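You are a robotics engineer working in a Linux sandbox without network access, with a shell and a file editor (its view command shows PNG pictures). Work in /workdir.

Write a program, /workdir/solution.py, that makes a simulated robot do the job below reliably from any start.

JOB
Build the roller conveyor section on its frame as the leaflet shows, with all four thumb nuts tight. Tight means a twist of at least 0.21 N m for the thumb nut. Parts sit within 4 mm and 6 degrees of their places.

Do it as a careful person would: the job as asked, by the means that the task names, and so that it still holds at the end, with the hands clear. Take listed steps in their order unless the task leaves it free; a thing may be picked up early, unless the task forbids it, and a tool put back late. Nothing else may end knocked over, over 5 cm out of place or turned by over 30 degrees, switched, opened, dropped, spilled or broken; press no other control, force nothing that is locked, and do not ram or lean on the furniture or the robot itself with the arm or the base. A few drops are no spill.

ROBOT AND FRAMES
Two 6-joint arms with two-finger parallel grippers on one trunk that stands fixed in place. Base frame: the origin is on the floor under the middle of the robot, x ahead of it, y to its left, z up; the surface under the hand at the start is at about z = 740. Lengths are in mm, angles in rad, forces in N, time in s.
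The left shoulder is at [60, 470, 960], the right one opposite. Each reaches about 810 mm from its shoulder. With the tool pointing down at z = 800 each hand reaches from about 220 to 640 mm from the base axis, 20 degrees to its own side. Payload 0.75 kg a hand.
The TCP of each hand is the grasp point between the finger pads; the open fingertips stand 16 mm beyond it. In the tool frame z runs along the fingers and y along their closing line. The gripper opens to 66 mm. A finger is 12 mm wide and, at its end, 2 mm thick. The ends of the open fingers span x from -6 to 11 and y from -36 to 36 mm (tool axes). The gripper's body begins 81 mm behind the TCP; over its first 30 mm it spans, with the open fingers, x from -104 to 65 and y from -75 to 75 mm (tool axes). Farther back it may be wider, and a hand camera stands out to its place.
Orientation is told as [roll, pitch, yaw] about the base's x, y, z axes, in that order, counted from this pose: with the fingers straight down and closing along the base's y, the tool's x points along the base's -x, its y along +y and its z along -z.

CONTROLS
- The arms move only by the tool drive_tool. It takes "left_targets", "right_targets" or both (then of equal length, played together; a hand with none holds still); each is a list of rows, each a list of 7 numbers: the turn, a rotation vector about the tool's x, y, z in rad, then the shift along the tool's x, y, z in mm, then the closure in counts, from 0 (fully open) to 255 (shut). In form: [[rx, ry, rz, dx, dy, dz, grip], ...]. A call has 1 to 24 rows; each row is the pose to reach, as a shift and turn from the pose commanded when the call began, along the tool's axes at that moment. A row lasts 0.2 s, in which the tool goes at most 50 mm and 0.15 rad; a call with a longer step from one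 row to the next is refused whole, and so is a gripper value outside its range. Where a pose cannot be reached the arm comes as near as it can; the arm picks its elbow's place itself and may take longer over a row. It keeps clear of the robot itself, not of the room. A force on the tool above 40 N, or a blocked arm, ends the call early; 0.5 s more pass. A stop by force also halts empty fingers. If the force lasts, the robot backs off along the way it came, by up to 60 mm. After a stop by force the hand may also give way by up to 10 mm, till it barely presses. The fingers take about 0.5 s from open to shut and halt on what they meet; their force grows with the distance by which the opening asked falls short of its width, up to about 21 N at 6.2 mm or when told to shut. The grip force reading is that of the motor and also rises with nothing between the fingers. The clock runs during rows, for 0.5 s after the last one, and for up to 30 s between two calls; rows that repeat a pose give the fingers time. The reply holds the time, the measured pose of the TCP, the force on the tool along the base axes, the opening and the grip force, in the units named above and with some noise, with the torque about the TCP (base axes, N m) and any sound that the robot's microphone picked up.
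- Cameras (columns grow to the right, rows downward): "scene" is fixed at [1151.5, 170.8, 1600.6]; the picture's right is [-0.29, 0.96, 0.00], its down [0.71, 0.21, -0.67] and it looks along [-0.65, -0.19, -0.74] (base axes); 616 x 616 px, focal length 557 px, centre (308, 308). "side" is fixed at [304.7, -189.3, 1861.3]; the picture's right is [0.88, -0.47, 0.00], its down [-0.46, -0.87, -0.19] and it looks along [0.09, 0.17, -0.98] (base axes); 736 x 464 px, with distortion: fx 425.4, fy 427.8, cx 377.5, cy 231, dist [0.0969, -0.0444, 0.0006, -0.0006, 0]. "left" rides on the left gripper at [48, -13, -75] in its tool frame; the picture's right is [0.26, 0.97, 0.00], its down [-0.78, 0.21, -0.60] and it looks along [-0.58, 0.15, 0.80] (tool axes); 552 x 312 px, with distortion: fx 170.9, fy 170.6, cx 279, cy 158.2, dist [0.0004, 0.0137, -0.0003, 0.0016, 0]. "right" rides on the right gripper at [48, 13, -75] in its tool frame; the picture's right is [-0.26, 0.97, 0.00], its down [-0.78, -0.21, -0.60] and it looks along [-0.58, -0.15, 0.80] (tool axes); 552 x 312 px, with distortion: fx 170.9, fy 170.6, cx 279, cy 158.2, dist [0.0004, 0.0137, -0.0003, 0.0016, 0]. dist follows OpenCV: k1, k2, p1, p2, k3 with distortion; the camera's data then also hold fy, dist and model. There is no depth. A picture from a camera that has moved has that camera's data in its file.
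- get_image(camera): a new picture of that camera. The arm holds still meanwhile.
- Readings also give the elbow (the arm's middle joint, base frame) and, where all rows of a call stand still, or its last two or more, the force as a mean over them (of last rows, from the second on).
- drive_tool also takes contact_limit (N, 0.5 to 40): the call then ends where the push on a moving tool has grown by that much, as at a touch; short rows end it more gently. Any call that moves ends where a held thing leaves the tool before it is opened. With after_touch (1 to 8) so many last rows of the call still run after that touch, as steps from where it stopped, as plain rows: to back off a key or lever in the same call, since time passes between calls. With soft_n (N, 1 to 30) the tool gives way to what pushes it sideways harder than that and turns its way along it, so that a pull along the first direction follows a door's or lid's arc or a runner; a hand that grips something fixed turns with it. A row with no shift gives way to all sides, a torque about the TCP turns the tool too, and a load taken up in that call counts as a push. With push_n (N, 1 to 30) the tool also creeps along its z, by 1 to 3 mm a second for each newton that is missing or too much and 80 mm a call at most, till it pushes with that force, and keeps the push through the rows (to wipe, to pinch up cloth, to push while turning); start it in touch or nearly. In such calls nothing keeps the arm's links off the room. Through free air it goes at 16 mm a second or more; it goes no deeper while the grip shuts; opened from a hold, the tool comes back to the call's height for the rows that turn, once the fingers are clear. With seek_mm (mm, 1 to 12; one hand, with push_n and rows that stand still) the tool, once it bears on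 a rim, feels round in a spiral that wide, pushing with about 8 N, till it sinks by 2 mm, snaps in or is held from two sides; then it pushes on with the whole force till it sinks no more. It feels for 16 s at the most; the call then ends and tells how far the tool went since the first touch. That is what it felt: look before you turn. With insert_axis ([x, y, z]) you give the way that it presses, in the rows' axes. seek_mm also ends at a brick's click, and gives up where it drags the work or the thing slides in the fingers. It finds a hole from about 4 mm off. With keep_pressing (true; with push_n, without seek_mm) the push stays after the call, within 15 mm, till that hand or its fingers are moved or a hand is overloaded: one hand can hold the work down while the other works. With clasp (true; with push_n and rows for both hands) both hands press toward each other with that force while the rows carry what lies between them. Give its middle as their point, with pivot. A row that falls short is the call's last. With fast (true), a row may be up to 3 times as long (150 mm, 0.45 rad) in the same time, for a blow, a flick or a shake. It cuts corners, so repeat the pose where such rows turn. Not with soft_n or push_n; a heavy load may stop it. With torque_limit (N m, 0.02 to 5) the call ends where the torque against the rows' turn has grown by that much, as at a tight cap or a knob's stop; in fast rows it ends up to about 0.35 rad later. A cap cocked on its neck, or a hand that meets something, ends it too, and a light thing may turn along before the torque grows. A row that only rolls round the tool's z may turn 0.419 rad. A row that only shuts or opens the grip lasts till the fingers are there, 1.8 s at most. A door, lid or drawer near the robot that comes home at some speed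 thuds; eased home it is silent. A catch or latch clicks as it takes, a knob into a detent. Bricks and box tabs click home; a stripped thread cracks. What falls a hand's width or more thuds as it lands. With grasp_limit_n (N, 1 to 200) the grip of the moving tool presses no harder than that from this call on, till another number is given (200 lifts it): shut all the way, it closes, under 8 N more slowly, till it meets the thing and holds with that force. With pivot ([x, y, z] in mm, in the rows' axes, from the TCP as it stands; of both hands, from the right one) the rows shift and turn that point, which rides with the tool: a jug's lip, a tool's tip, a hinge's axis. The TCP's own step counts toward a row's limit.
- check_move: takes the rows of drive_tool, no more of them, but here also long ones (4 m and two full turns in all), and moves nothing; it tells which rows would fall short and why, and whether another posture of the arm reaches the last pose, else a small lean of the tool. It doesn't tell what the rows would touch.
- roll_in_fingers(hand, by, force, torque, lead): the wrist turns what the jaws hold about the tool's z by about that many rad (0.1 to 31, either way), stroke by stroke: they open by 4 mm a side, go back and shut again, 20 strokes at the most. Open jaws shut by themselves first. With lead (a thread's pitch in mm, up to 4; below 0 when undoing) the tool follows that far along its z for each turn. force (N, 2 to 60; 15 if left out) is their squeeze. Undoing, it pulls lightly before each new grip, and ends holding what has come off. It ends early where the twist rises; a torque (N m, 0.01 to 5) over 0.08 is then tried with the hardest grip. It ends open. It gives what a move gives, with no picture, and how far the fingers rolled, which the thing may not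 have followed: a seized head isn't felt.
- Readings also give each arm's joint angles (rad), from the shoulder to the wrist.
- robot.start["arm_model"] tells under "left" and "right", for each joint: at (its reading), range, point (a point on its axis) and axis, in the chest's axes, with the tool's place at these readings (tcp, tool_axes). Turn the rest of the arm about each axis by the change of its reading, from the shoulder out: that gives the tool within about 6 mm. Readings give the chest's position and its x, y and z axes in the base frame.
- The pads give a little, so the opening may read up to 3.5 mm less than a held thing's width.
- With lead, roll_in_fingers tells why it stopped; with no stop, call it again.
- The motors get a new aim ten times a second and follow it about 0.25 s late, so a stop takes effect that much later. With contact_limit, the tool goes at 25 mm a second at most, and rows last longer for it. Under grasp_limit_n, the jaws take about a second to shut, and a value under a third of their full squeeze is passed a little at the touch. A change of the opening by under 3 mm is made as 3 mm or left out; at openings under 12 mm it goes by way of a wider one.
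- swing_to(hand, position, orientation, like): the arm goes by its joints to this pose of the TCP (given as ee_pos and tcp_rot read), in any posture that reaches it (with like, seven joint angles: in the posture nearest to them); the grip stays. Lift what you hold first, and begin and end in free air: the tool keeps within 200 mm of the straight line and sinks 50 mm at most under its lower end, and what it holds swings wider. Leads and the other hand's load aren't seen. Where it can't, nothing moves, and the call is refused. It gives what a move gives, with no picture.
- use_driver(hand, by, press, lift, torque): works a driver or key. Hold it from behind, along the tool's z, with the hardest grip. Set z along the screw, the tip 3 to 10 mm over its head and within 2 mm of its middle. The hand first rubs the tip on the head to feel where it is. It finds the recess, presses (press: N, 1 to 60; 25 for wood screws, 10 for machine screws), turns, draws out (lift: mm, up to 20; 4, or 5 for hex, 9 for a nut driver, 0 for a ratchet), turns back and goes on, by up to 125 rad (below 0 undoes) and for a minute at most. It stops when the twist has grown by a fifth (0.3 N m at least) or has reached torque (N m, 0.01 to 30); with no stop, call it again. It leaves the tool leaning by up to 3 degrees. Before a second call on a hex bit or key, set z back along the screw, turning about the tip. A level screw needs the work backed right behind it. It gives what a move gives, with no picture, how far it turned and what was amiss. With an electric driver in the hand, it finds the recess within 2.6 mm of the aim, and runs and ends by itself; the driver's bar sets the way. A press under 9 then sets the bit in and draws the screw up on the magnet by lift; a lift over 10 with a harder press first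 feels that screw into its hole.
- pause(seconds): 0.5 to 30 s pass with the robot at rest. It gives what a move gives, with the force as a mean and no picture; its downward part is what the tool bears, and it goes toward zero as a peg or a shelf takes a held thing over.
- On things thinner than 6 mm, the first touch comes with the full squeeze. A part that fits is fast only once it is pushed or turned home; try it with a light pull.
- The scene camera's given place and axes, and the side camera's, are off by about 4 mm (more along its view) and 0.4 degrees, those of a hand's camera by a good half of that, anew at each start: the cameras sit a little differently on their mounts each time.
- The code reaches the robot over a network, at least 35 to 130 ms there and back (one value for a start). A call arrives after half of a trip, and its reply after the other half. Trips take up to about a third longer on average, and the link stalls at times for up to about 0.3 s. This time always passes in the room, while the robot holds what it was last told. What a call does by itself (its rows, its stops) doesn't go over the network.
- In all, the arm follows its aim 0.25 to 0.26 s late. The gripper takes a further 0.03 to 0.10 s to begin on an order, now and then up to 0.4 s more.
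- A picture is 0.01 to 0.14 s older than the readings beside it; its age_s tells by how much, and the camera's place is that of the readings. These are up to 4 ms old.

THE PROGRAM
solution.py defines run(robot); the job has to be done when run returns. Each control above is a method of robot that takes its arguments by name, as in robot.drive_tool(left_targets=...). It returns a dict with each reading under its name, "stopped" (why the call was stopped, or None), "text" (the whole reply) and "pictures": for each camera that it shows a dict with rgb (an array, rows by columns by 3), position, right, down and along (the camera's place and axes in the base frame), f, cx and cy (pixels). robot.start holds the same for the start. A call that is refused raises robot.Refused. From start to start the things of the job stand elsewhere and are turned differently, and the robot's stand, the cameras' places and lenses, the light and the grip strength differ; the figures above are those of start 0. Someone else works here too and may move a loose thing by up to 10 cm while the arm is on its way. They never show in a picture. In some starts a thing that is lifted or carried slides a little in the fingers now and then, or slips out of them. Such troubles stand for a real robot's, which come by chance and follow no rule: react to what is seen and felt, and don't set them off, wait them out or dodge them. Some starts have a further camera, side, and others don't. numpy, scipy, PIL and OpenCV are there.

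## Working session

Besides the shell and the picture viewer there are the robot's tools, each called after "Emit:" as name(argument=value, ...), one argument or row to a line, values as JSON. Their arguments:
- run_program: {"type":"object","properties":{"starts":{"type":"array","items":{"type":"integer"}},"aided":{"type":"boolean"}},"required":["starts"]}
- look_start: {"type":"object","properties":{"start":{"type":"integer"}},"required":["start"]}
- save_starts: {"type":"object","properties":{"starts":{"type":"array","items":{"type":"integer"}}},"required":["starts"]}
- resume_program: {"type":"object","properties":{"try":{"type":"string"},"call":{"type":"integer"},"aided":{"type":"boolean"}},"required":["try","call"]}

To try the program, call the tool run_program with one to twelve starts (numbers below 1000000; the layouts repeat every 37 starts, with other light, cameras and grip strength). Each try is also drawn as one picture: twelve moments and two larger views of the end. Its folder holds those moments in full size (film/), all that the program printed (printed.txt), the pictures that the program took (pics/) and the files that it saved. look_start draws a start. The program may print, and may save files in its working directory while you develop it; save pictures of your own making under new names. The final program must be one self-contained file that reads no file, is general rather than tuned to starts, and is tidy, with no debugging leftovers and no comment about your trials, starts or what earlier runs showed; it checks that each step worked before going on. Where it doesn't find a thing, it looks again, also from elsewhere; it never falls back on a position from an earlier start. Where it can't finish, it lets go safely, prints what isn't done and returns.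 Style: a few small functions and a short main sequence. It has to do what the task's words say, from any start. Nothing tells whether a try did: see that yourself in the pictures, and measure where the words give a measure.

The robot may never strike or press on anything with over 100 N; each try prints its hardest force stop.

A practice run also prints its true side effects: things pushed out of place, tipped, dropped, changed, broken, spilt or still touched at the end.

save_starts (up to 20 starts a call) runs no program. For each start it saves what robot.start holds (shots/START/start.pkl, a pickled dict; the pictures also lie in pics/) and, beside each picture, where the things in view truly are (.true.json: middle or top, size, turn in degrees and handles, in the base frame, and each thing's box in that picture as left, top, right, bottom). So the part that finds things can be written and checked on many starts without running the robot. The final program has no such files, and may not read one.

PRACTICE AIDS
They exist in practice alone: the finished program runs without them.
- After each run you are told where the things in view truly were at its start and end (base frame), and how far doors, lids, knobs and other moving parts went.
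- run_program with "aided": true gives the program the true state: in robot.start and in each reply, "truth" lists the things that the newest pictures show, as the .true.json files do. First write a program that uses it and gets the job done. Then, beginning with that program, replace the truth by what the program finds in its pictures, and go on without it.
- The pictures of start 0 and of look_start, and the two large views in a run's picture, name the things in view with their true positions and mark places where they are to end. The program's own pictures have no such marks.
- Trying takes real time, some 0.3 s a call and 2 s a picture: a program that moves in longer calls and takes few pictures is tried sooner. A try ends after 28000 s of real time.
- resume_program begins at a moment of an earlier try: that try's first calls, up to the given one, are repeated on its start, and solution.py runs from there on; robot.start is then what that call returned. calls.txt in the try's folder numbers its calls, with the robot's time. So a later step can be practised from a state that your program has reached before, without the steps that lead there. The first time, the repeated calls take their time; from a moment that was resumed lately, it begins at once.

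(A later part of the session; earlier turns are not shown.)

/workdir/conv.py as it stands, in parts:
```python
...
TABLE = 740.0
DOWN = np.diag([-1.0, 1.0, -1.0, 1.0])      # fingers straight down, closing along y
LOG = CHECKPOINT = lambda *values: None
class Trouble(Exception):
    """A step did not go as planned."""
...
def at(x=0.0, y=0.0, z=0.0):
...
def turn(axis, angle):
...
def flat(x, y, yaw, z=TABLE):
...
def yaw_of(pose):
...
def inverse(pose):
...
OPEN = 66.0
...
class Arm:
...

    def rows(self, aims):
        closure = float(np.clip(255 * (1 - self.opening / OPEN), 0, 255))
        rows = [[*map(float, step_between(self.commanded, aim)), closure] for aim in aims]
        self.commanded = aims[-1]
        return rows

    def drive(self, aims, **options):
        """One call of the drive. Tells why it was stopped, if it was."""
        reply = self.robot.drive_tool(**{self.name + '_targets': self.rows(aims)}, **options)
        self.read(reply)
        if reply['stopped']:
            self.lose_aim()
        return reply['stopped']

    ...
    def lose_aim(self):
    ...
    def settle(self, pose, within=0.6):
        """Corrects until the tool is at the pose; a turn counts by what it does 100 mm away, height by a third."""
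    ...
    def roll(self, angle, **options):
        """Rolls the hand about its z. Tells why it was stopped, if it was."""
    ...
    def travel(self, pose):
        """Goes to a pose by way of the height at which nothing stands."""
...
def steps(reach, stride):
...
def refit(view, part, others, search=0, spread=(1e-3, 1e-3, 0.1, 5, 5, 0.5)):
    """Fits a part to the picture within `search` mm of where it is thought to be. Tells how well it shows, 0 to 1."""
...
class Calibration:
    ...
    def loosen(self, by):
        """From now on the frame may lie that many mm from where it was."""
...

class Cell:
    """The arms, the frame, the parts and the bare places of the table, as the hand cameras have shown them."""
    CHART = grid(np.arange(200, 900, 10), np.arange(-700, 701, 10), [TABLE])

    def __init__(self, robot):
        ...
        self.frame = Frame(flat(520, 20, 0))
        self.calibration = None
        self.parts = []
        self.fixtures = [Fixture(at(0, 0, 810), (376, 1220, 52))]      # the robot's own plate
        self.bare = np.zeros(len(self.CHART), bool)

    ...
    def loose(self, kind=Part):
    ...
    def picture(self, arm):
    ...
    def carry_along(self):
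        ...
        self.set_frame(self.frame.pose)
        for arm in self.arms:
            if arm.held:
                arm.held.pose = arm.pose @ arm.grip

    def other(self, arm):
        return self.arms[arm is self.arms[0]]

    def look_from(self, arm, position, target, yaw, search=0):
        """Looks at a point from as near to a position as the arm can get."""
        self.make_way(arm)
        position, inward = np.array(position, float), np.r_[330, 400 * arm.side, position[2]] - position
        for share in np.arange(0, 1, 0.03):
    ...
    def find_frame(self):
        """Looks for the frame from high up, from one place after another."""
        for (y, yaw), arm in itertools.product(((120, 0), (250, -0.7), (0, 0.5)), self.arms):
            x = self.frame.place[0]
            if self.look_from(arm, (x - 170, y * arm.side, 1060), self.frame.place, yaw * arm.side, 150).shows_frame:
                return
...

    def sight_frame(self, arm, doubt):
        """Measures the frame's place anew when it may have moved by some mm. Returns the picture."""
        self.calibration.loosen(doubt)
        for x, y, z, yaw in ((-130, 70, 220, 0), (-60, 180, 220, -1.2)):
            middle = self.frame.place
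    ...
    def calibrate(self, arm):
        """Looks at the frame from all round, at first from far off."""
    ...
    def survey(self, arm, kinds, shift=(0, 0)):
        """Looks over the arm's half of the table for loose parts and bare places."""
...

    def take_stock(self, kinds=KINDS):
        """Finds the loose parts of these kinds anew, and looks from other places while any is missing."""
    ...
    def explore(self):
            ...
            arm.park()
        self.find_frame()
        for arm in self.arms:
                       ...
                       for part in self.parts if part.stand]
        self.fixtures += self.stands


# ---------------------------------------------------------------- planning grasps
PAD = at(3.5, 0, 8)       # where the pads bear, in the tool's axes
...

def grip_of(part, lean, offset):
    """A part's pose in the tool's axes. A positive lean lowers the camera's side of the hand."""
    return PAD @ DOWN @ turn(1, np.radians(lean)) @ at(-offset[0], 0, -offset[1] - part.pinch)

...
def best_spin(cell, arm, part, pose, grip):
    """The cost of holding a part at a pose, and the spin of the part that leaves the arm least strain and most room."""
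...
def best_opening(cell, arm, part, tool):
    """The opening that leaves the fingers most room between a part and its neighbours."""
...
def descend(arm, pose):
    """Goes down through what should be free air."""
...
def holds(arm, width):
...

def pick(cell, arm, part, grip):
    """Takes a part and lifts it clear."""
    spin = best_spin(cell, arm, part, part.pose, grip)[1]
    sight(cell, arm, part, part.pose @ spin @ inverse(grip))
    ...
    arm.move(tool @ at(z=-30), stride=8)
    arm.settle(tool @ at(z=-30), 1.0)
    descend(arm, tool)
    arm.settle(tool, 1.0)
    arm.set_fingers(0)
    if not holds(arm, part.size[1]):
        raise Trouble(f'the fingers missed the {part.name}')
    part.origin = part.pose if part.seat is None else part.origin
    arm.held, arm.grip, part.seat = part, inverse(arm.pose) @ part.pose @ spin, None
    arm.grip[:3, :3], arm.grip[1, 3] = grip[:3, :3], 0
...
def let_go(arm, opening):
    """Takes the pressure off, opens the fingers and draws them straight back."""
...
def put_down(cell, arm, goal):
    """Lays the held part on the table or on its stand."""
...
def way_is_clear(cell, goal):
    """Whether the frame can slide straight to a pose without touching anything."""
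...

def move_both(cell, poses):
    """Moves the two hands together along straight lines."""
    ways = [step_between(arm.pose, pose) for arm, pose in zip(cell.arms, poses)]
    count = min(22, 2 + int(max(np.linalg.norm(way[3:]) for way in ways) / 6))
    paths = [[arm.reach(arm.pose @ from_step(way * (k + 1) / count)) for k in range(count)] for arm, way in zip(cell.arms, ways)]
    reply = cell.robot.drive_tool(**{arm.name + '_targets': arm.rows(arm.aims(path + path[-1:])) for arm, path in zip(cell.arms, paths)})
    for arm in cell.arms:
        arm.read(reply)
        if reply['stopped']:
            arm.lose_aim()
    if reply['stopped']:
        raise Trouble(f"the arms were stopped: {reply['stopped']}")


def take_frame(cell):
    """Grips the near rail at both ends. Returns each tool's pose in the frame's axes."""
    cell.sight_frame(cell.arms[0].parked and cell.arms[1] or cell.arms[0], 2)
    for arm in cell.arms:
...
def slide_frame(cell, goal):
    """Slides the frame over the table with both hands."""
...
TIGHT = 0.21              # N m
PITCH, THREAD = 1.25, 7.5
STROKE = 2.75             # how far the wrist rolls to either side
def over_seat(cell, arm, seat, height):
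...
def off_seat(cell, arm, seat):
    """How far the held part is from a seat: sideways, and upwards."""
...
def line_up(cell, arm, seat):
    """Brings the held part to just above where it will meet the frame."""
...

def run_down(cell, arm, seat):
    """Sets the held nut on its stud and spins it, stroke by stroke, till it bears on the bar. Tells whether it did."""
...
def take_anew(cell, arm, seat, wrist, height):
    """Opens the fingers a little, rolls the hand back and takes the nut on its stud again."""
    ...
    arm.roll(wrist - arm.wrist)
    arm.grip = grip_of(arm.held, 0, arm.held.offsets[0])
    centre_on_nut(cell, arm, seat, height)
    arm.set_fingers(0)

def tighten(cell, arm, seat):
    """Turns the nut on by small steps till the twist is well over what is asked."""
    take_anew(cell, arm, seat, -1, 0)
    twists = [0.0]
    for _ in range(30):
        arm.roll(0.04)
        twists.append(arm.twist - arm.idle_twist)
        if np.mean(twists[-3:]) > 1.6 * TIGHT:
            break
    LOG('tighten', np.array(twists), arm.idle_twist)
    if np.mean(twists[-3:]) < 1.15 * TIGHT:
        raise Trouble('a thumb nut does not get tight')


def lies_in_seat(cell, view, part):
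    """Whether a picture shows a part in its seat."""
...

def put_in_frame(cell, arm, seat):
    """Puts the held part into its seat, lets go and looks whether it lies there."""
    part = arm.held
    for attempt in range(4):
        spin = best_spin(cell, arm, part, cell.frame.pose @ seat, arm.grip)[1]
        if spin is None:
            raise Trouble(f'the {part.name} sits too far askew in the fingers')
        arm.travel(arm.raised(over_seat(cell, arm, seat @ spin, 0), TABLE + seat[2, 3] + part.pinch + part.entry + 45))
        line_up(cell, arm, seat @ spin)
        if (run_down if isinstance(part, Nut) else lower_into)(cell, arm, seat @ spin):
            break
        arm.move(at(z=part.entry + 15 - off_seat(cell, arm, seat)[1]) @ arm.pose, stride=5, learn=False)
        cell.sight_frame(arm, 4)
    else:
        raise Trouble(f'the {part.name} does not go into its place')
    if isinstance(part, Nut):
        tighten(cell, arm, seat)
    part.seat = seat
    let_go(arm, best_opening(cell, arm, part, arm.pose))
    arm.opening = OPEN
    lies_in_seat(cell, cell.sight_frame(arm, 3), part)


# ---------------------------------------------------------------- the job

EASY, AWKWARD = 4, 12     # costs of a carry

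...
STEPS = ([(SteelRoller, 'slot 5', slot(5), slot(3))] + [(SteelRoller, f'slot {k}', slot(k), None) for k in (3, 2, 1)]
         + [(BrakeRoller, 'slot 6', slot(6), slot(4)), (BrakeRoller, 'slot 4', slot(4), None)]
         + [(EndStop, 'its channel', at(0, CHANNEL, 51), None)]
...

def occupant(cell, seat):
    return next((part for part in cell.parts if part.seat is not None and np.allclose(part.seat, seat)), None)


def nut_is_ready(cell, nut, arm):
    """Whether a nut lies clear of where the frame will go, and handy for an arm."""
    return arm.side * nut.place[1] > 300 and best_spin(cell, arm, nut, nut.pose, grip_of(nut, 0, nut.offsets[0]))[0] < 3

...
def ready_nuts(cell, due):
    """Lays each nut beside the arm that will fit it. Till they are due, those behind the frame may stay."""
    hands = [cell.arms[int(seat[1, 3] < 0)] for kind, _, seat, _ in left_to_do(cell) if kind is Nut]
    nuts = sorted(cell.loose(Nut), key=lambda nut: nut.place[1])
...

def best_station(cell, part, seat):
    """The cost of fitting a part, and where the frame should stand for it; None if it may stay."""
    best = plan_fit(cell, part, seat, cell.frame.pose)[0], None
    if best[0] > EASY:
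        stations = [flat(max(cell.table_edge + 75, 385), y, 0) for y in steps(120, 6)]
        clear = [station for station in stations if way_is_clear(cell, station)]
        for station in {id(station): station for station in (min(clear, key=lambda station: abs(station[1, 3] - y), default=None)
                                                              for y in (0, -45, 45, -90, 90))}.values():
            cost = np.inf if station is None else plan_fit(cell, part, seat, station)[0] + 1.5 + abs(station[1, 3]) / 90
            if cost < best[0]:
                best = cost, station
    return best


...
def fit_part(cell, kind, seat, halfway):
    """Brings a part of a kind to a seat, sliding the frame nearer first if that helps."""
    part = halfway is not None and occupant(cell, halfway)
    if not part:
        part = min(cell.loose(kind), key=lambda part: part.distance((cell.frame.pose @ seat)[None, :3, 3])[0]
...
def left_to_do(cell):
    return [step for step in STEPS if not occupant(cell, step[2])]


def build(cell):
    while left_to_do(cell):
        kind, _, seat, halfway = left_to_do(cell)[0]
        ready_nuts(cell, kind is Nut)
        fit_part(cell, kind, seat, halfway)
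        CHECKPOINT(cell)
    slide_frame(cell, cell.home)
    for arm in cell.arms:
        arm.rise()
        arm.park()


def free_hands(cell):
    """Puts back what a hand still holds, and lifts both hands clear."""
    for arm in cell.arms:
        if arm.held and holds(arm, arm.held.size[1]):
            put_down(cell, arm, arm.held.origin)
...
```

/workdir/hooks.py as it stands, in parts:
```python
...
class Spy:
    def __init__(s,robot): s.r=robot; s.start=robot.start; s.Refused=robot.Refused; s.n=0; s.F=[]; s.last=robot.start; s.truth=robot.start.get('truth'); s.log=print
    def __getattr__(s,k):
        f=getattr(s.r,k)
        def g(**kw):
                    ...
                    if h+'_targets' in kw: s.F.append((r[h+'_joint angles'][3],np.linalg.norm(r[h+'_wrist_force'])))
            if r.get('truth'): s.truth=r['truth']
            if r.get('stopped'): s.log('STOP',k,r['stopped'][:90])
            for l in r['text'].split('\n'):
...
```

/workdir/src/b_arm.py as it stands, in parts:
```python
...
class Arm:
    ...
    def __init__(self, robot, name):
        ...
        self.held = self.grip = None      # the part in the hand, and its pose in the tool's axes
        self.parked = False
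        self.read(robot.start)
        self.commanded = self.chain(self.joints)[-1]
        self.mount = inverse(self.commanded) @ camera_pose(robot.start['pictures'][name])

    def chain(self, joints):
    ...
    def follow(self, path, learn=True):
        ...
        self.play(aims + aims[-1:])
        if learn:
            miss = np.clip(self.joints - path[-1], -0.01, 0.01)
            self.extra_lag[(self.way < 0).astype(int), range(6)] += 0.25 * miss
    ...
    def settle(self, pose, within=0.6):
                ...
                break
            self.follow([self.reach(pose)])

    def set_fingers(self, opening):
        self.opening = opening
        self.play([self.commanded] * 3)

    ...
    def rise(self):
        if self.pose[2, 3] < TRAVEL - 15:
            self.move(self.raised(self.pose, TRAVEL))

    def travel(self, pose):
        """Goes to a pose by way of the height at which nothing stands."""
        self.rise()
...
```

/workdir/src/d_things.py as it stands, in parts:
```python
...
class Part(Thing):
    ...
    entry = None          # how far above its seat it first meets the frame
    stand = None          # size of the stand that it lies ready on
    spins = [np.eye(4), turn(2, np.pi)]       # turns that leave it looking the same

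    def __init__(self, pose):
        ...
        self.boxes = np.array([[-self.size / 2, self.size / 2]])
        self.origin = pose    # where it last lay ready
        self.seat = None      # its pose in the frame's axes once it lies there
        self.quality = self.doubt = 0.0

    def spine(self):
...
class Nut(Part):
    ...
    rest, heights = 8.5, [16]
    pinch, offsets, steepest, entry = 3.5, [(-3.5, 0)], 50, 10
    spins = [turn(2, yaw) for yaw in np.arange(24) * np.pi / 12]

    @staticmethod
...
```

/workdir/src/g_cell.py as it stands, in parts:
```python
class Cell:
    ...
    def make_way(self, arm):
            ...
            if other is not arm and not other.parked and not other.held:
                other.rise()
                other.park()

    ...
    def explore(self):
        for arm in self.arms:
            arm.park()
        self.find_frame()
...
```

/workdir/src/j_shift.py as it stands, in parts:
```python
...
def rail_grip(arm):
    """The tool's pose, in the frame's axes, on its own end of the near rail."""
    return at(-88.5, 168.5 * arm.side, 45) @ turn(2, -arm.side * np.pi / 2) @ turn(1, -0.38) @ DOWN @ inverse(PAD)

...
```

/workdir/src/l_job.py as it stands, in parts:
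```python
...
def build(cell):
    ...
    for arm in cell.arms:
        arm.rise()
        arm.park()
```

```bash
cd /workdir; python - <<'E'
from ed import *
sub('b_arm.py',("""        self.parked = False
        self.read(robot.start)""","""        self.parked = False
        self.astray = False               # a stop leaves the commanded pose only roughly known
        self.read(robot.start)"""),
("""        self.commanded = self.chain(self.joints)[-1]

    def eased""","""        self.commanded, self.astray = self.chain(self.joints)[-1], True

    def eased"""),
("""        if learn:
            miss = np.clip""","""        if learn and self.astray:
            self.commanded = self.commanded @ from_step(0.5 * step_between(self.chain(path[-1])[-1], self.chain(self.joints)[-1]))
        elif learn:
            miss = np.clip"""),
("""            self.follow([self.reach(pose)])

    def set_fingers""","""            self.follow([self.reach(pose)])
        else:
            LOG('unsettled', self.name, step_between(self.pose, pose), self.joints, self.astray)

    def set_fingers"""),
("""            self.move(self.raised(self.pose, TRAVEL))
""","""            self.move(self.raised(self.pose, TRAVEL))
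        if self.astray:
            self.swing(np.clip(self.joints, JOINT_LOW, JOINT_HIGH))
"""))
func('b_arm.py','park','''
    def swing(self, joints):
        """Lets the robot find its own way to a posture, which also fixes the commanded pose anew."""
        aim = self.chain(joints)[-1]
        orientation = Rotation.from_matrix((aim @ DOWN)[:3, :3]).as_euler('xyz')
        self.read(self.robot.swing_to(hand=self.name, position=aim[:3, 3].tolist(), orientation=orientation.tolist(),
                                      like=np.insert(joints, 2, 0).tolist()))
        self.commanded, self.astray = aim, False

    def park(self):
        """Swings the hand out of the way."""
        self.rise()
        self.swing(self.reach(at(300, 480 * self.side, 1030) @ DOWN))
        self.parked = True
''')
sub('g_cell.py',("""                other.rise()
                other.park()""","""                other.park()"""))
sub('l_job.py',("""        arm.rise()
        arm.park()""","""        arm.park()"""))
sub('j_shift.py',("168.5 * arm.side","170 * arm.side"))
E
./build.sh
cat > exp1.py <<'E'
from hooks import *
RESUME='034_start4/s844.pkl'
def run(robot):
    robot=Spy(robot); log=open('log.txt','w')
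    def fmt(v):
        if isinstance(v,(float,np.floating)): return '%.2f'%v
        if isinstance(v,(tuple,list)): return '('+' '.join(map(fmt,v))+')'
        if isinstance(v,np.ndarray) and v.shape==(6,): return str((v*[57.3,57.3,57.3,1,1,1]).round(1))
        return str(v)
    conv.LOG=lambda *a: print(robot.n,*map(fmt,a),file=log,flush=True); robot.log=conv.LOG
    conv.CHECKPOINT=lambda cell: dump(cell,'s%d.pkl'%robot.n)
    film=Film(robot); t=time.process_time()
    try:
        if RESUME:
            cell=restore(robot,'/workdir/runs/'+RESUME)
            for a in cell.arms:
                a.astray=True; conv.LOG(a.name,'lag',a.extra_lag.ravel()*1000, step_between(a.commanded,a.chain(a.joints-a.lag(a.joints))[-1]))
            finish(cell)
        else: conv.run(robot)
    finally: film.flush(); print('calls',robot.n,'cpu %.0f'%(time.process_time()-t))
E
python -c "import conv"
```

```text
(no output)
```

Emit:
resume_program(
  try="034_start4",
  call=844,
)

```text
start 4: the program ran to its end; ended at 1483 s after 55 calls; force stops 0; side effects: none; picture: runs/035_start4/film.png
truly, at the start (base frame, mm): steel roller middle [443.0, 245.0, 761.0], turned 0.0 degrees; steel roller middle [551.0, 245.0, 761.0], turned 180.0 degrees; steel roller middle [599.0, 245.0, 761.0], turned 0.0 degrees; brake roller middle [495.0, 245.0, 761.0], turned 0.0 degrees; steel roller middle [703.0, 245.0, 761.0], turned 0.0 degrees; brake roller middle [651.0, 245.0, 761.0], turned 0.0 degrees; end stop middle [620.0, -415.0, 789.0], turned -90.0 degrees; guide bar middle [590.0, -257.0, 748.0], turned 1.0 degrees; guide bar middle [639.0, -369.0, 748.0], turned -3.0 degrees; thumb nut middle [429.0, -57.0, 748.0], turned 66.0 degrees; thumb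 nut middle [412.0, 32.0, 748.0], turned 92.0 degrees; thumb nut middle [394.0, 102.0, 748.0], turned 81.0 degrees; thumb nut middle [407.0, -186.0, 748.0], turned -11.0 degrees; conveyor frame middle [600.0, -50.0, 777.0], turned -90.0 degrees
truly, at the end (base frame, mm): steel roller middle [431.0, 38.0, 780.0], turned -90.0 degrees; steel roller middle [433.0, 88.0, 780.0], turned -90.0 degrees; steel roller middle [431.0, -63.0, 780.0], turned -90.0 degrees; brake roller middle [431.0, -13.0, 780.0], turned 90.0 degrees; steel roller middle [433.0, 137.0, 780.0], turned -90.0 degrees; brake roller middle [433.0, -112.0, 780.0], turned -90.0 degrees; end stop middle [432.0, -149.0, 791.0], turned -90.0 degrees; guide bar middle [343.0, 3.0, 796.0], turned -90.0 degrees; guide bar middle [520.0, 2.0, 796.0], turned 90.0 degrees; thumb nut middle [520.0, -107.0, 812.0], turned 92.0 degrees; thumb nut middle [411.0, 418.0, 748.0], turned 152.0 degrees; thumb nut middle [342.0, 113.0, 812.0], turned 19.0 degrees; thumb nut middle [342.0, -107.0, 812.0], turned 18.0 degrees
Not done: the fingers missed the thumb nut
calls 899 cpu 2
```

```bash
cd /workdir; cat runs/035_start4/log.txt
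```

```text
844 left lag [  2.42 -18.18   3.11   2.57  -4.11  10.52   3.06 -15.03   2.97  -3.66  -4.    17.51] [-0.6 -0.6 -0.4 -0.5  0.5 -6. ]
844 right lag [  0.12 -20.   -15.98   1.75   4.14 -20.     2.9  -11.1   -9.05   5.83   4.63 -20.  ] [ 0.7  1.7  1.   3.9 -0.6 11.9]
878 slide [430.   6.] [0.  0.  0.4 0.1 6.4 0. ] (32.90 32.90)
879 slide [430.   6.] [0.  0.  0.2 0.2 2.2 0. ] (32.90 32.90)
880 slide [430.   6.] [0.  0.  0.1 0.2 1.  0. ] (32.90 32.90)
892 FIT thumb nut [ 89. 110.] left 3.8 0.00 [ 0.   0.  11.5]
895 sight thumb nut 0.92 [ 0.  -0.   0.  -1.3 -0.2 -0. ]
```

```bash
cd /workdir; grep -v -e stroke runs/033_start4/log.txt | cut -c1-170; head -12 runs/034_start4/log.txt | cut -c1-170
```

```text
60 move thumb nut [ 405.74 -185.38  748.52] [ 410.  -340.   748.5] right 0.91
63 sight thumb nut 0.93 [ 0.  -0.  -0.   0.8  1.1 -0. ]
74 held (0.59 37) (0.62 39) [-0.2  1.1 -0.   0.8 -0.2 -0.7] [ 0.3  0.5  0.   1.1 -0.3 -1.2]
79 move thumb nut [393.12 103.31 748.5 ] [430.  390.  748.5] left 0.83
84 sight thumb nut 0.89 [ 0.   0.   0.   0.3 -0.2 -0.1]
93 held (0.57 36) (0.60 37) [ 0.3  0.1  0.   1.5  0.2 -0.9] [-0.2  2.1 -0.  -0.4 -0.1  0.6]
99 move thumb nut [427.74 -55.51 748.51] [ 440.  -430.   748.5] right 1.08
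104 sight thumb nut 0.94 [-0.   0.   0.   1.   0.1 -0. ]
114 held (0.55 34) (0.58 36) [ 0.1 -1.4 -0.   0.9 -0.4 -0.6] [ 0.1  5.5 -0.  -0.3  0.3  0.4]
119 move thumb nut [411.56  34.01 748.5 ] [440.  480.  748.5] left 1.13
124 sight thumb nut 0.88 [ 0.   0.   0.   0.7 -1.  -0.1]
134 held (0.60 37) (0.53 33) [-0.   2.1  0.   0.2  0.2 -1.5] [ 0.1  4.5 -0.  -1.8 -0.3  1.7]
164 slide [430. -18.] [ 0.   0.   0.1 -1.6  0.3  0. ] (32.90 32.90)
165 slide [430. -18.] [ 0.   0.   0.  -0.5  0.4  0. ] (32.90 32.90)
177 FIT steel roller [  0. -65.] left 9.6 14.00 [-7.9   0.   11.87]
180 sight steel roller 0.65 [-0.  -0.  -0.5  1.3  2.  -0.2]
189 held (1.00 35) (0.39 17) [-0.   0.3  0.4  0.4  0.3 -0.1] [ 0.1  9.7  0.1  9.2 -0.   7.2]
191 held (1.00 35) (0.36 17) [-0.  -0.1 -0.   0.   0.  -0. ] [ 0.1 10.5  0.3  9.7 -0.1  8.2]
193 line (0.34 31.17) 0.73
194 lower 15.00 (0.99 12.62)
195 lower 5.00 (1.32 2.26)
196 lower -5.00 (0.40 -0.46)
202 seated steel roller 0.84 [-0.   0.1  0.2 -0.7 -0.7 -0.1] [431.04 -18.43]
202 FIT steel roller [ 0. 35.] left 1.5 0.00 [3.5 0.  6. ]
205 sight steel roller 0.68 [ 0.   0.  -1.4  0.2  4.8  0.1]
217 held (0.90 26) (0.65 20) [-0.   0.4  1.3 -1.1  0.1 -0.1] [ 0.2 10.7 -0.5 11.8  0.3  4.3]
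219 held (0.87 26) (0.87 26) [-0.   0.1  0.1  0.4  0.  -0.2] [ 0.   0.8  0.   2.6  0.  -0.7]
222 line (0.57 30.70) 0.92
223 lower 15.00 (0.47 14.00)
224 lower 5.00 (1.05 3.30)
225 lower -5.00 (0.20 -0.29)
231 seated steel roller 0.78 [-0.  -0.1 -0.5 -0.3  0.1 -0.2] [430.7  -17.75]
231 FIT steel roller [ 0. 85.] left 1.1 0.00 [3.5 0.  6. ]
234 sight steel roller 0.73 [ 0.  -0.  -0.1  1.3  2.3 -0.1]
244 held (0.93 27) (0.90 26) [ 0.   0.1  0.3 -0.6 -0.1  0.7] [ 0.   1.8  0.1  6.1  0.1 -1.7]
246 held (1.00 30) (0.90 26) [ 0.  -0.3  0.  -0.8  0.   0.2] [ 0.   2.2  0.1  6.5  0.1 -1.6]
248 line (0.65 30.58) 1.09
249 lower 15.00 (0.76 13.29)
250 lower 5.00 (1.28 3.25)
251 lower -5.00 (0.57 0.22)
257 seated steel roller 0.71 [-0.   0.1  1.1  0.8  1.8  0.6] [430.91 -17.35]
257 move brake roller [650.99 245.51 760.86] [445.28 245.61 760.82] left 7.42
260 sight brake roller 0.83 [-0.  -0.  -0.4  0.   0.  -0.1]
271 held (0.94 45) (0.94 45) [0.  0.3 0.1 0.  0.1 0.2] [ 0.  0.  0.  0.  0. -0.]
276 FIT steel roller [  0. 135.] left 16.5 14.00 [-7.9   0.   11.87]
280 sight steel roller 0.72 [-0.  -0.  -0.5  0.7  3.2 -0.1]
294 held (1.00 36) (0.42 21) [-0.   0.4  0.4 -0.3  0.1 -0.2] [ 0.   9.7 -0.2  9.9  0.2  6.8]
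296 held (1.00 36) (0.42 19) [-0.  -0.1  0.   0.1  0.  -0.1] [ 0.1 10.5  0.1  8.2 -0.1  8.5]
301 line (0.60 31.24) 1.54
302 lower 15.00 (1.73 13.03)
303 lower 5.00 (1.09 3.90)
304 lower -5.00 (2.20 -0.09)
310 seated steel roller 0.53 [ 0.   0.4  0.5  1.1 -0.1  0.6] [430.7  -17.53]
310 FIT brake roller [  0. -15.] left 5.0 14.00 [3.02 0.   6.06]
313 sight brake roller 0.69 [-0.   0.   0.1  0.2  0.7 -0.2]
328 held (1.00 39) (1.00 40) [-0.   0.   0.1 -0.5  0.1  0.2] [ 0.   0.3  0.1  1.3  0.  -0.2]
330 held (1.00 39) (1.00 41) [0.  0.2 0.  0.3 0.  0.1] [ 0.   0.3  0.1  1.5  0.  -0.2]
334 line (0.34 29.72) 0.74
335 lower 15.00 (0.64 14.87)
336 lower 5.00 (0.95 5.15)
337 lower -5.00 (1.25 -0.13)
343 seated brake roller 0.74 [-0.   0.1 -0.2 -1.1 -0.6 -1. ] [430.47 -17.95]
343 FIT brake roller [   0. -115.] right 1.2 0.00 [3.5 0.  6. ]
347 sight brake roller 0.77 [ 0.   0.  -0.2 -1.2 -0.1 -0.4]
357 held (0.95 37) (0.97 38) [ 0.  -1.2 -0.  -0.1 -0.1  0. ] [-0.   0.2 -0.   0.5 -0.  -0.1]
359 held (0.97 37) (1.00 38) [-0.  -0.1  0.  -0.2  0.   0.2] [ 0.   0.  -0.   0.1  0.   0. ]
364 line (0.31 30.70) 1.35
365 lower 15.00 (0.44 14.43)
366 lower 5.00 (0.96 4.74)
367 lower -5.00 (0.78 -0.10)
373 seated brake roller 0.95 [-0.   0.3 -0.5  0.7 -0.2  0.4] [429.25 -19.31]
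373 FIT brake roller [  0. -15.] left 5.0 14.00 [3.02 0.   6.06]
377 sight brake roller 0.80 [ 0.  -0.  -0.   0.1  1.4 -0. ]
394 held (1.00 40) (1.00 39) [-0.   0.3 -0.  -0.   0.1  0.1] [-0.   0.3  0.1  1.5  0.  -0.2]
396 held (1.00 40) (1.00 39) [-0.  0.  0.  0.  0.  0.] [-0.   0.2  0.   1.2  0.  -0.2]
399 line (0.44 31.53) 0.73
400 lower 15.00 (2.16 13.11)
401 lower 5.00 (1.83 5.62)
402 lower -5.00 (0.97 -0.21)
408 seated brake roller 0.75 [ 0.  -0.1  0.   0.2 -0.5  0.1] [429.61 -19.15]
408 FIT end stop [   0. -152.] right 1.2 7.00 [ 7.16  0.   37.78]
412 sight end stop 0.81 [ 0.  -0.  -0.6  0.2 -0.3  0. ]
422 held (0.69 9) (0.87 13) [ 0.6  3.1 -0.9 -9.  -0.6 -3.9] [ 0.4  4.1 -0.9 -9.1 -0.5 -3.7]
424 held (0.93 14) (0.87 13) [-0.   0.3 -0.2  0.   0.   0.3] [  0.2   2.3  -0.5 -13.2  -0.5  -2.7]
425 line (0.61 49.28) 1.56
426 lower 33.00 (0.12 33.17)
427 lower 23.50 (2.81 30.78)
428 STOP drive_tool stopped in row 2 (right hand): it sank and bears again, or is held from two sides; the com
428 seek (1.24 25.57)
434 held (0.86 12) (0.86 12) [ 0.  -3.9 -0.6  0.   0.  -1.1] [ 0.3  0.9 -0.1  0.6 -0.4 -2.9]
436 held (0.94 15) (0.79 11) [ 0.1 -1.6  0.3  0.  -0.1 -0.6] [ 0.1  3.  -0.5  0.  -0.2 -1.6]
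439 line (0.45 50.39) 1.46
440 lower 33.00 (2.48 36.93)
441 lower 23.50 (3.25 30.46)
442 STOP drive_tool stopped in row 2 (right hand): it sank and bears again, or is held from two sides; the com
442 seek (1.82 24.57)
448 held (0.93 13) (0.94 15) [ 0.1 -3.5 -0.5 -0.  -0.  -1.4] [  0.    4.5  -1.1 -14.7  -0.9  -4.1]
450 held (1.00 16) (1.00 16) [ 0.1 -1.9  0.3  0.  -0.1 -0.6] [ -0.2   3.6  -0.8 -14.1  -0.4  -0.8]
459 line (0.39 49.13) 1.36
460 lower 33.00 (0.35 33.50)
461 lower 23.50 (1.00 26.96)
462 lower 14.00 (2.14 24.18)
463 STOP drive_tool stopped in row 2 (right hand): it sank and bears again, or is held from two sides; the com
463 seek (4.43 17.85)
470 held (0.93 14) (0.72 13) [-0.1 -4.5 -0.9  0.   0.2 -1.5] [  0.3   0.9  -0.3 -11.5  -0.9  -5.6]
472 held (0.94 15) (0.81 13) [ 0.  -1.   0.1 -0.  -0.  -0.1] [ -0.4  10.1  -0.7 -13.   -0.7  -2.6]
479 line (0.61 49.57) 1.25
480 lower 33.00 (1.77 33.04)
481 lower 23.50 (1.17 23.77)
482 lower 14.00 (2.15 21.98)
483 STOP drive_tool stopped in row 2 (right hand): it sank and bears again, or is held from two sides; the com
483 seek (3.82 15.23)
408 FIT end stop [   0. -152.] right 1.2 7.00 [ 7.16  0.   37.78]
412 sight end stop 0.78 [ 0.  -0.  -0.6  0.2  0.  -0.1]
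424 slip? (0.88 73) (0.88 73) [-0.1 -0.1 -0.1  1.3 -0.3 -0.6] [ 0. -0.  0.  0.  0.  0.]
424 held (0.90 26) [ 0.1 -0.1 -0.2  1.2 -0.1 -0.5] [0.1 0.5 0.2 0.6 0.2 0.7]
425 line (0.40 48.48) 1.56
426 lower 33.00 (0.29 33.57)
427 lower 23.50 (0.80 23.56)
428 lower 14.00 (0.95 13.77)
429 lower 4.50 (0.40 2.79)
430 lower -5.00 (1.23 -0.44)
437 seated end stop 0.59 [-0.1  0.  -0.1  0.1  0.3 -0.1] [429.75 -19.23]
437 FIT guide bar [-89.   0.] right 6.7 0.00 [-8.5  0.  12. ]
```

```bash
cd /workdir; python - <<'E'
from ed import *
func('b_arm.py','rows','''
    def rows(self, aims):
        closure = float(np.clip(255 * (1 - self.opening / OPEN), 0, 255))
        return {self.name + '_targets': [[*map(float, step_between(self.commanded, aim)), closure] for aim in aims]}

    def arrive(self, reply, aim):
        self.read(reply)
        self.commanded = aim
        if reply['stopped']:
            self.lose_aim()
''')
func('b_arm.py','drive','''
    def drive(self, aims, **options):
        """One call of the drive. Tells why it was stopped, if it was."""
        reply = self.robot.drive_tool(**self.rows(aims), **options)
        self.arrive(reply, aims[-1])
        return reply['stopped']
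''')
func('j_shift.py','move_both','''
def move_both(cell, poses):
    """Moves the two hands together along straight lines."""
    left, right = cell.arms
    ways = {arm: step_between(arm.pose, pose) for arm, pose in zip(cell.arms, poses)}
    count = min(22, 2 + int(max(np.linalg.norm(way[3:]) for way in ways.values()) / 6))
    shares = np.r_[1:count + 1, count] / count
    aims = {arm: arm.aims([arm.reach(arm.pose @ from_step(share * way)) for share in shares]) for arm, way in ways.items()}
    reply = cell.robot.drive_tool(**left.rows(aims[left]), **right.rows(aims[right]))
    for arm in cell.arms:
        arm.arrive(reply, aims[arm][-1])
    if reply['stopped']:
        raise Trouble(f"the arms were stopped: {reply['stopped']}")
''')
sub('j_shift.py',("cell.sight_frame(cell.arms[0].parked and cell.arms[1] or cell.arms[0], 2)","cell.sight_frame(cell.busier_arm, 2)"))
sub('d_things.py',("""        self.origin = pose    # where it last lay ready
        self.seat = None      # its pose in the frame's axes once it lies there
""","""        self.seat = None      # its pose in the frame's axes once it lies there
        self.origin = None    # its pose and seat before it was last picked up
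"""),
("""    stand = None          # size of the stand that it lies ready on
""","""    stand = None          # size of the stand that it lies ready on
    needs_turning = False
"""),
("""    pinch, offsets, steepest, entry = 3.5, [(-3.5, 0)], 50, 10
""","""    pinch, offsets, steepest, entry = 3.5, [(-3.5, 0)], 50, 10
    needs_turning = True
"""))
sub('g_cell.py',("""        self.calibration = None
""","""        self.calibration = None
        self.home = None                                                 # where the frame stood at first
        self.cradles, self.stands = [], []
"""),
("""        return self.arms[arm is self.arms[0]]
""","""        return self.arms[arm is self.arms[0]]

    @property
    def busier_arm(self):
        return min(self.arms, key=lambda arm: arm.parked)
"""),
('''        """Looks for the frame from high up, from one place after another."""
''','''        """Looks for the frame from high up, from one place after another."""
        if self.calibration:
            self.calibration.loosen(60)
'''))
func('g_cell.py','take_stock','''
    def take_stock(self):
        """Finds the loose parts anew, and looks from other places while any is missing."""
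        self.parts = [part for part in self.parts if part.seat is not None]
        self.bare[:] = False
        for shift in ((0, 0), (70, 60), (-60, -60)):
            found = [part for arm in self.arms for part in self.survey(arm, self.missing(), shift)]
            for part in sorted(found, key=lambda part: -part.quality):
                room = all(other.distance(part.spine()).min() > 5 for other in self.parts)
                if room and type(part) in self.missing():
                    self.parts.append(part)
            if not self.missing():
                return
        raise Trouble('not found: ' + ', '.join(kind.name for kind in self.missing()))
''')
func('g_cell.py','missing','''
    def missing(self):
        return [kind for kind in KINDS if sum(isinstance(part, kind) for part in self.parts) < kind.count]
''')
func('g_cell.py','explore','''
    def shows_in_seat(self, view, part):
        seat = self.frame.pose @ part.seat
        quality = refit(view, part, self.things, 0, (0.02, 0.02, 0.03, 2, 2, 2))
        miss, part.pose = step_between(seat, part.pose), seat
        LOG('seated', part.name, '%.2f' % quality, miss, self.frame.place[:2])
        return view.shows_frame and quality > 0.35 and np.linalg.norm(miss[3:]) < 4

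    def check_seats(self, parts):
        """Looks from one place after another till these parts have shown in their seats. Tells whether all did."""
        self.calibration.loosen(3)
        for arm, (x, y, z, yaw) in itertools.product((self.busier_arm, self.other(self.busier_arm)), VANTAGES):
            if parts:
                middle = self.frame.place
                view = self.look_from(arm, middle + [x, y * arm.side, z], middle + [0, 0, 30], yaw * arm.side, 7)
                parts = [part for part in parts if not self.shows_in_seat(view, part)]
        for part in parts:
            part.seat = None
        return not parts

    def explore(self):
        """Finds where everything is. The first time it also calibrates the arms and notes where things belong."""
        for arm in self.arms:
            arm.park()
        self.find_frame()
        if self.home is None:
            for arm in self.arms:
                self.calibrate(arm)
            self.home = self.frame.pose.copy()
        self.check_seats([part for part in self.parts if part.seat is not None])
        self.take_stock()
        if not self.stands:
            self.cradles = [part.pose for part in self.loose(Roller)]
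            self.stands = [Fixture(flat(*part.place[:2], yaw_of(part.pose), TABLE + part.stand[2] / 2), part.stand)
                           for part in self.parts if part.stand]
            self.fixtures += self.stands
''')
sub('g_cell.py',("for x, y, z, yaw in ((-130, 70, 220, 0), (-60, 180, 220, -1.2)):","for x, y, z, yaw in VANTAGES:"),
("""

class Cell:""","""

# Places from which a hand looks at the frame: ahead, to its own side and up from the frame's middle, and its yaw.
VANTAGES = [(-130, 70, 220, 0), (-60, 180, 220, -1.2), (-20, 90, 190, 0)]


class Cell:"""))
sub('i_handle.py',("""    arm.settle(tool @ at(z=-30), 1.0)
    descend(arm, tool)
""","""    arm.settle(tool @ at(z=-30), 1.0)
    if not still_there(cell, arm, part):
        raise Trouble(f'the {part.name} has been moved')
    descend(arm, tool)
"""),
("    part.origin = part.pose if part.seat is None else part.origin\n","    part.origin = part.pose, part.seat\n"),
("def pick(cell, arm, part, grip):",'''def still_there(cell, arm, part):
    before = part.pose
    quality = refit(cell.picture(arm), part, cell.things, 0, (1e-3, 1e-3, 0.015, 2, 2, 0.5))
    LOG('still', part.name, '%.2f' % quality, step_between(before, part.pose))
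    part.pose = before
    return quality > 0.2


def pick(cell, arm, part, grip):'''))
func('k_fit.py','lies_in_seat','')
func('k_fit.py','run_down','''
def set_on_stud(cell, arm, seat):
    """Lowers the held nut onto its stud. Tells whether it sank onto it."""
    arm.move(over_seat(cell, arm, seat, 3), stride=2, learn=False)
    aside, above = off_seat(cell, arm, seat)
    LOG('nut on', aside, above)
    return aside < 2 and above < 9.5


def run_down(cell, arm, seat):
    """Spins the held nut, stroke by stroke, till it bears on the bar. Returns the twist that reads when it runs free."""
    nut, idle = arm.held, [0.0]
    for _ in range(10):
        start = arm.wrist
        stopped = arm.roll(STROKE - start, torque_limit=0.15)
        height = max(nut.seat[2, 3] - seat[2, 3] - PITCH * (arm.wrist - start) / (2 * np.pi), 0)
        nut.seat = at(z=height) @ seat
        LOG('stroke', height, arm.twist, arm.width, off_seat(cell, arm, seat), bool(stopped))
        if not holds(arm, nut.size[1]):
            raise Trouble('the thumb nut has slipped from the fingers')
        if stopped and height < 2.5:
            nut.seat = seat
            return np.median(idle)
        idle.append(arm.twist)
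        take_anew(cell, arm, seat, -STROKE, height)
    raise Trouble('a thumb nut does not run down its stud')
''')
func('k_fit.py','tighten','''
def tighten(cell, arm, seat):
    """Runs the held nut down, then turns it on by small steps till the twist is well over what is asked."""
    idle, twists = run_down(cell, arm, seat), [0.0]
    take_anew(cell, arm, seat, -1, 0)
    while len(twists) < 30 and np.mean(twists[-3:]) < 1.6 * TIGHT:
        arm.roll(0.04)
        twists.append(arm.twist - idle)
    LOG('tighten', np.array(twists), idle)
    if np.mean(twists[-3:]) < 1.15 * TIGHT:
        raise Trouble('a thumb nut does not get tight')
    arm.held.needs_turning = False
''')
func('k_fit.py','put_in_frame','''
def put_in_frame(cell, arm, seat):
    """Puts the held part into its seat; where it catches, lifts it and lines it up anew."""
    part = arm.held
    for _ in range(4):
        spin = best_spin(cell, arm, part, cell.frame.pose @ seat, arm.grip)[1]
        if spin is None:
            raise Trouble(f'the {part.name} sits too far askew in the fingers')
        arm.travel(arm.raised(over_seat(cell, arm, seat @ spin, 0), TABLE + seat[2, 3] + part.pinch + part.entry + 45))
        line_up(cell, arm, seat @ spin)
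        if (set_on_stud if part.needs_turning else lower_into)(cell, arm, seat @ spin):
            part.seat = at(z=THREAD * part.needs_turning) @ seat
            return
        arm.move(at(z=part.entry + 15 - off_seat(cell, arm, seat)[1]) @ arm.pose, stride=5, learn=False)
        cell.sight_frame(arm, 4)
    raise Trouble(f'the {part.name} does not go into its place')


def leave_in_frame(cell, arm):
    """Lets go of a part and looks whether it lies in its seat."""
    part = arm.held
    let_go(arm, best_opening(cell, arm, part, arm.pose))
    arm.opening = OPEN
    if not cell.check_seats([part]):
        raise Trouble(f'the {part.name} does not lie in its place')
''')
sub('k_fit.py',("""    arm.grip = grip_of(arm.held, 0, arm.held.offsets[0])
""","""    arm.grip = grip_of(arm.held)
"""))
sub('h_plan.py',("def grip_of(part, lean, offset):","def grip_of(part, lean=0, offset=None):"),
("""    return PAD @ DOWN @ turn(1, np.radians(lean)) @ at(-offset[0], 0, -offset[1] - part.pinch)""",
"""    along, up = offset or part.offsets[0]
    return PAD @ DOWN @ turn(1, np.radians(lean)) @ at(-along, 0, -up - part.pinch)"""))
sub('i_handle.py',("""def pick(cell, arm, part, grip):
    \"\"\"Takes a part and lifts it clear.\"\"\"
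""","""def take(cell, arm, part, grip):
    \"\"\"Closes the fingers on a part.\"\"\"
"""),
("""    part.origin = part.pose, part.seat
    arm.held, arm.grip, part.seat = part, inverse(arm.pose) @ part.pose @ spin, None
    arm.grip[:3, :3], arm.grip[1, 3] = grip[:3, :3], 0
    arm.move(at(z=part.entry + 12) @ tool, stride=8, learn=False)
""","""    arm.held, arm.grip = part, inverse(arm.pose) @ part.pose @ spin
    arm.grip[:3, :3], arm.grip[1, 3] = grip[:3, :3], 0


def pick(cell, arm, part, grip):
    \"\"\"Takes a part and lifts it clear.\"\"\"
    take(cell, arm, part, grip)
    part.origin, part.seat = (part.pose, part.seat), None
    arm.move(at(z=part.entry + 12) @ part.pose @ nearest_spin(part, arm) @ inverse(arm.grip), stride=8, learn=False)
"""))
sub('i_handle.py',("    arm.move(at(z=part.entry + 12) @ part.pose @ nearest_spin(part, arm) @ inverse(arm.grip), stride=8, learn=False)\n",
"    arm.move(at(z=part.entry + 12) @ arm.pose, stride=8, learn=False)\n"))
sub('l_job.py',("grip_of(nut, 0, nut.offsets[0])","grip_of(nut)"))
func('l_job.py','occupant','''
def occupant(cell, seat):
    return next((part for part in cell.parts if part.seat is not None and np.allclose(part.seat[:2], seat[:2])), None)
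''')
func('l_job.py','best_station','''
def best_station(cell, part, seat):
    """The cost of fitting a part, and where the frame should stand for it; None if it may stay."""
    best = plan_fit(cell, part, seat, cell.frame.pose)[0], None
    if best[0] > EASY:
        x = max(cell.table_edge + 75, 385)
        clear = [y for y in steps(120, 6) if way_is_clear(cell, flat(x, y, 0))]
        for y in {min(clear, key=lambda y: abs(y - wish)) for wish in (0, -45, 45, -90, 90) if clear}:
            cost = plan_fit(cell, part, seat, flat(x, y, 0))[0] + 1.5 + abs(y) / 90
            if cost < best[0]:
                best = cost, flat(x, y, 0)
    return best
''')
sub('l_job.py',("""    part = halfway is not None and occupant(cell, halfway)
""","""    part = occupant(cell, seat) or halfway is not None and occupant(cell, halfway)
"""),
("""    pick(cell, arm, part, grip)
    put_in_frame(cell, arm, seat)
""","""    if part is occupant(cell, seat):
        take(cell, arm, part, grip)
    else:
        pick(cell, arm, part, grip)
        put_in_frame(cell, arm, seat)
    if part.needs_turning:
        tighten(cell, arm, seat)
    leave_in_frame(cell, arm)
"""),
("    return [step for step in STEPS if not occupant(cell, step[2])]","    return [step for step in STEPS if not occupant(cell, step[2]) or occupant(cell, step[2]).needs_turning]"),
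("for kind, _, seat, _ in left_to_do(cell) if kind is Nut]","for kind, _, seat, _ in STEPS if kind is Nut and not occupant(cell, seat)]"))
func('l_job.py','build','''
def build(cell):
    while left_to_do(cell):
        kind, _, seat, halfway = left_to_do(cell)[0]
        ready_nuts(cell, kind is Nut)
        fit_part(cell, kind, seat, halfway)
        CHECKPOINT(cell)
    put_frame_back(cell)
    if not cell.check_seats(cell.parts):
        raise Trouble('a part has left its place')


def put_frame_back(cell):
    if cell.home is not None and np.linalg.norm(cell.frame.place - cell.home[:3, 3]) > 15:
        slide_frame(cell, cell.home)
''')
open('src/m_main.py','w').write('''

def give_back(cell, arm):
    """Takes the held part back to where it came from."""
    pose, seat = arm.held.origin
    if seat is None:
        put_down(cell, arm, pose)
    else:
        put_in_frame(cell, arm, seat)
        leave_in_frame(cell, arm)


def free_hands(cell):
    """Puts back or lets go of whatever the hands hold, and moves them out of the way."""
    for arm in cell.arms:
        if arm.held and arm.held.seat is None and holds(arm, arm.held.size[1]):
            give_back(cell, arm)
        elif arm.held or arm.opening == 0:
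            let_go(arm, min(arm.width + 12, OPEN))
    for arm in cell.arms:
        arm.park()


def attempt(cell, *actions):
    """Does one thing after another. Tells whether all went well."""
    try:
        for action in actions:
            action(cell)
    except (Trouble, cell.robot.Refused) as trouble:
        print('Setback:', trouble)
        LOG('TROUBLE', trouble)
        return False
    return True


def run(robot):
    finish(Cell(robot))


def finish(cell):
    setbacks = collections.Counter()
    while not attempt(cell, free_hands, Cell.explore, build, free_hands):
        setbacks[len(left_to_do(cell))] += 1
        if max(setbacks.values()) == 4:
            attempt(cell, free_hands, put_frame_back, free_hands)
            print('Not done:', '; '.join(f'{kind.name} to {place}' for kind, place, _, _ in left_to_do(cell)))
            return
''')
sub('g_cell.py',("""        for arm in self.arms:
            arm.park()
        self.find_frame()""","""        self.find_frame()"""),
("            self.fixtures += self.stands\n","            self.fixtures += self.stands\n        CHECKPOINT(self)\n"))
E
./build.sh
python - <<'E'
s=open('/workdir/hooks.py').read()
s=s.replace("""            if r.get('truth'): s.truth=r['truth']
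""","""            if r.get('truth'): s.watch(r['truth'])
""")
s=s.replace("""    def __getattr__(s,k):
        f=getattr""","""    def watch(s,truth):
        s.truth=truth; known=s.__dict__.setdefault('known',{})
        for t in truth:
            c=np.array(t['centre'],float); L=known.setdefault(t['name'],[])
            if not any(np.linalg.norm(c-o)<2.5 for o in L):
                L.append(c)
                if s.n>0: s.log('TRUTH',t['name'],c.round(0),t.get('yaw'),t.get('tilt'))
    def __getattr__(s,k):
        f=getattr""")
s=s.replace("s.truth=robot.start.get('truth'); s.log=print","s.log=print; s.watch(robot.start.get('truth') or [])")
open('/workdir/hooks.py','w').write(s)
E
cat > exp1.py <<'E'
from hooks import *
RESUME='034_start4/s844.pkl'
def run(robot):
    robot=Spy(robot); log=open('log.txt','w')
    def fmt(v):
        if isinstance(v,(float,np.floating)): return '%.2f'%v
        if isinstance(v,(tuple,list)): return '('+' '.join(map(fmt,v))+')'
        if isinstance(v,np.ndarray) and v.shape==(6,): return str((v*[57.3,57.3,57.3,1,1,1]).round(1))
        return str(v)
    conv.LOG=lambda *a: print(robot.n,*map(fmt,a),file=log,flush=True); robot.log=conv.LOG
    conv.CHECKPOINT=lambda cell: dump(cell,'s%d.pkl'%robot.n)
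    film=Film(robot); t=time.process_time()
    try:
        if RESUME:
            cell=restore(robot,'/workdir/runs/'+RESUME)
            if RESUME.startswith('034'):
                for a in cell.arms: a.astray=True; a.extra_lag*=0
                for p in cell.parts:
                    if p.seat is not None: p.needs_turning=False
            if not attempt(cell,build,free_hands): conv.finish(cell)
        else: conv.run(robot)
    finally: film.flush(); print('calls',robot.n,'cpu %.0f'%(time.process_time()-t))
E
python -c "import conv"; python -m pyflakes conv.py 2>&1 | head
```

```text
python3.13: No module named pyflakes
```

Emit:
resume_program(
  try="034_start4",
  call=844,
  aided=true,
)

```text
start 4: the program ran to its end; ended at 1922 s after 290 calls; force stops 2, the hardest at 40 N; side effects: none; picture: runs/036_start4/film.png
truly, at the start (base frame, mm): steel roller middle [443.0, 245.0, 761.0], turned 0.0 degrees; steel roller middle [551.0, 245.0, 761.0], turned 180.0 degrees; steel roller middle [599.0, 245.0, 761.0], turned 0.0 degrees; brake roller middle [495.0, 245.0, 761.0], turned 0.0 degrees; steel roller middle [703.0, 245.0, 761.0], turned 0.0 degrees; brake roller middle [651.0, 245.0, 761.0], turned 0.0 degrees; end stop middle [620.0, -415.0, 789.0], turned -90.0 degrees; guide bar middle [590.0, -257.0, 748.0], turned 1.0 degrees; guide bar middle [639.0, -369.0, 748.0], turned -3.0 degrees; thumb nut middle [429.0, -57.0, 748.0], turned 66.0 degrees; thumb nut middle [412.0, 32.0, 748.0], turned 92.0 degrees; thumb nut middle [394.0, 102.0, 748.0], turned 81.0 degrees; thumb nut middle [407.0, -186.0, 748.0], turned -11.0 degrees; conveyor frame middle [600.0, -50.0, 777.0], turned -90.0 degrees
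truly, at the end (base frame, mm): steel roller middle [598.0, -14.0, 780.0], turned -90.0 degrees; steel roller middle [600.0, 36.0, 780.0], turned -90.0 degrees; steel roller middle [598.0, -114.0, 780.0], turned -90.0 degrees; brake roller middle [599.0, -64.0, 780.0], turned 90.0 degrees; steel roller middle [599.0, 86.0, 780.0], turned -90.0 degrees; brake roller middle [600.0, -163.0, 780.0], turned -90.0 degrees; end stop middle [599.0, -201.0, 791.0], turned -90.0 degrees; guide bar middle [511.0, -49.0, 796.0], turned -90.0 degrees; guide bar middle [688.0, -49.0, 796.0], turned 90.0 degrees; thumb nut middle [688.0, -159.0, 812.0], turned 92.0 degrees; thumb nut middle [688.0, 61.0, 812.0], turned -108.0 degrees; thumb nut middle [510.0, 61.0, 812.0], turned 19.0 degrees; thumb nut middle [510.0, -159.0, 812.0], turned 18.0 degrees
Setback: the right arm was stopped: stopped in row 1 (right hand): the force on the tool passed its limit at 40 N (the readings are from after the stop); the commanded pose is now the measured one
Setback: the thumb nut has been moved
Setback: the arms were stopped: stopped in row 5 (left hand): the force on the tool passed its limit at 40 N (the readings are from after the stop); the commanded pose is now the measured one
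Setback: the frame was not found
Setback: the frame was not found
Setback: the frame was not found
Not done: 
calls 1134 cpu 39
```

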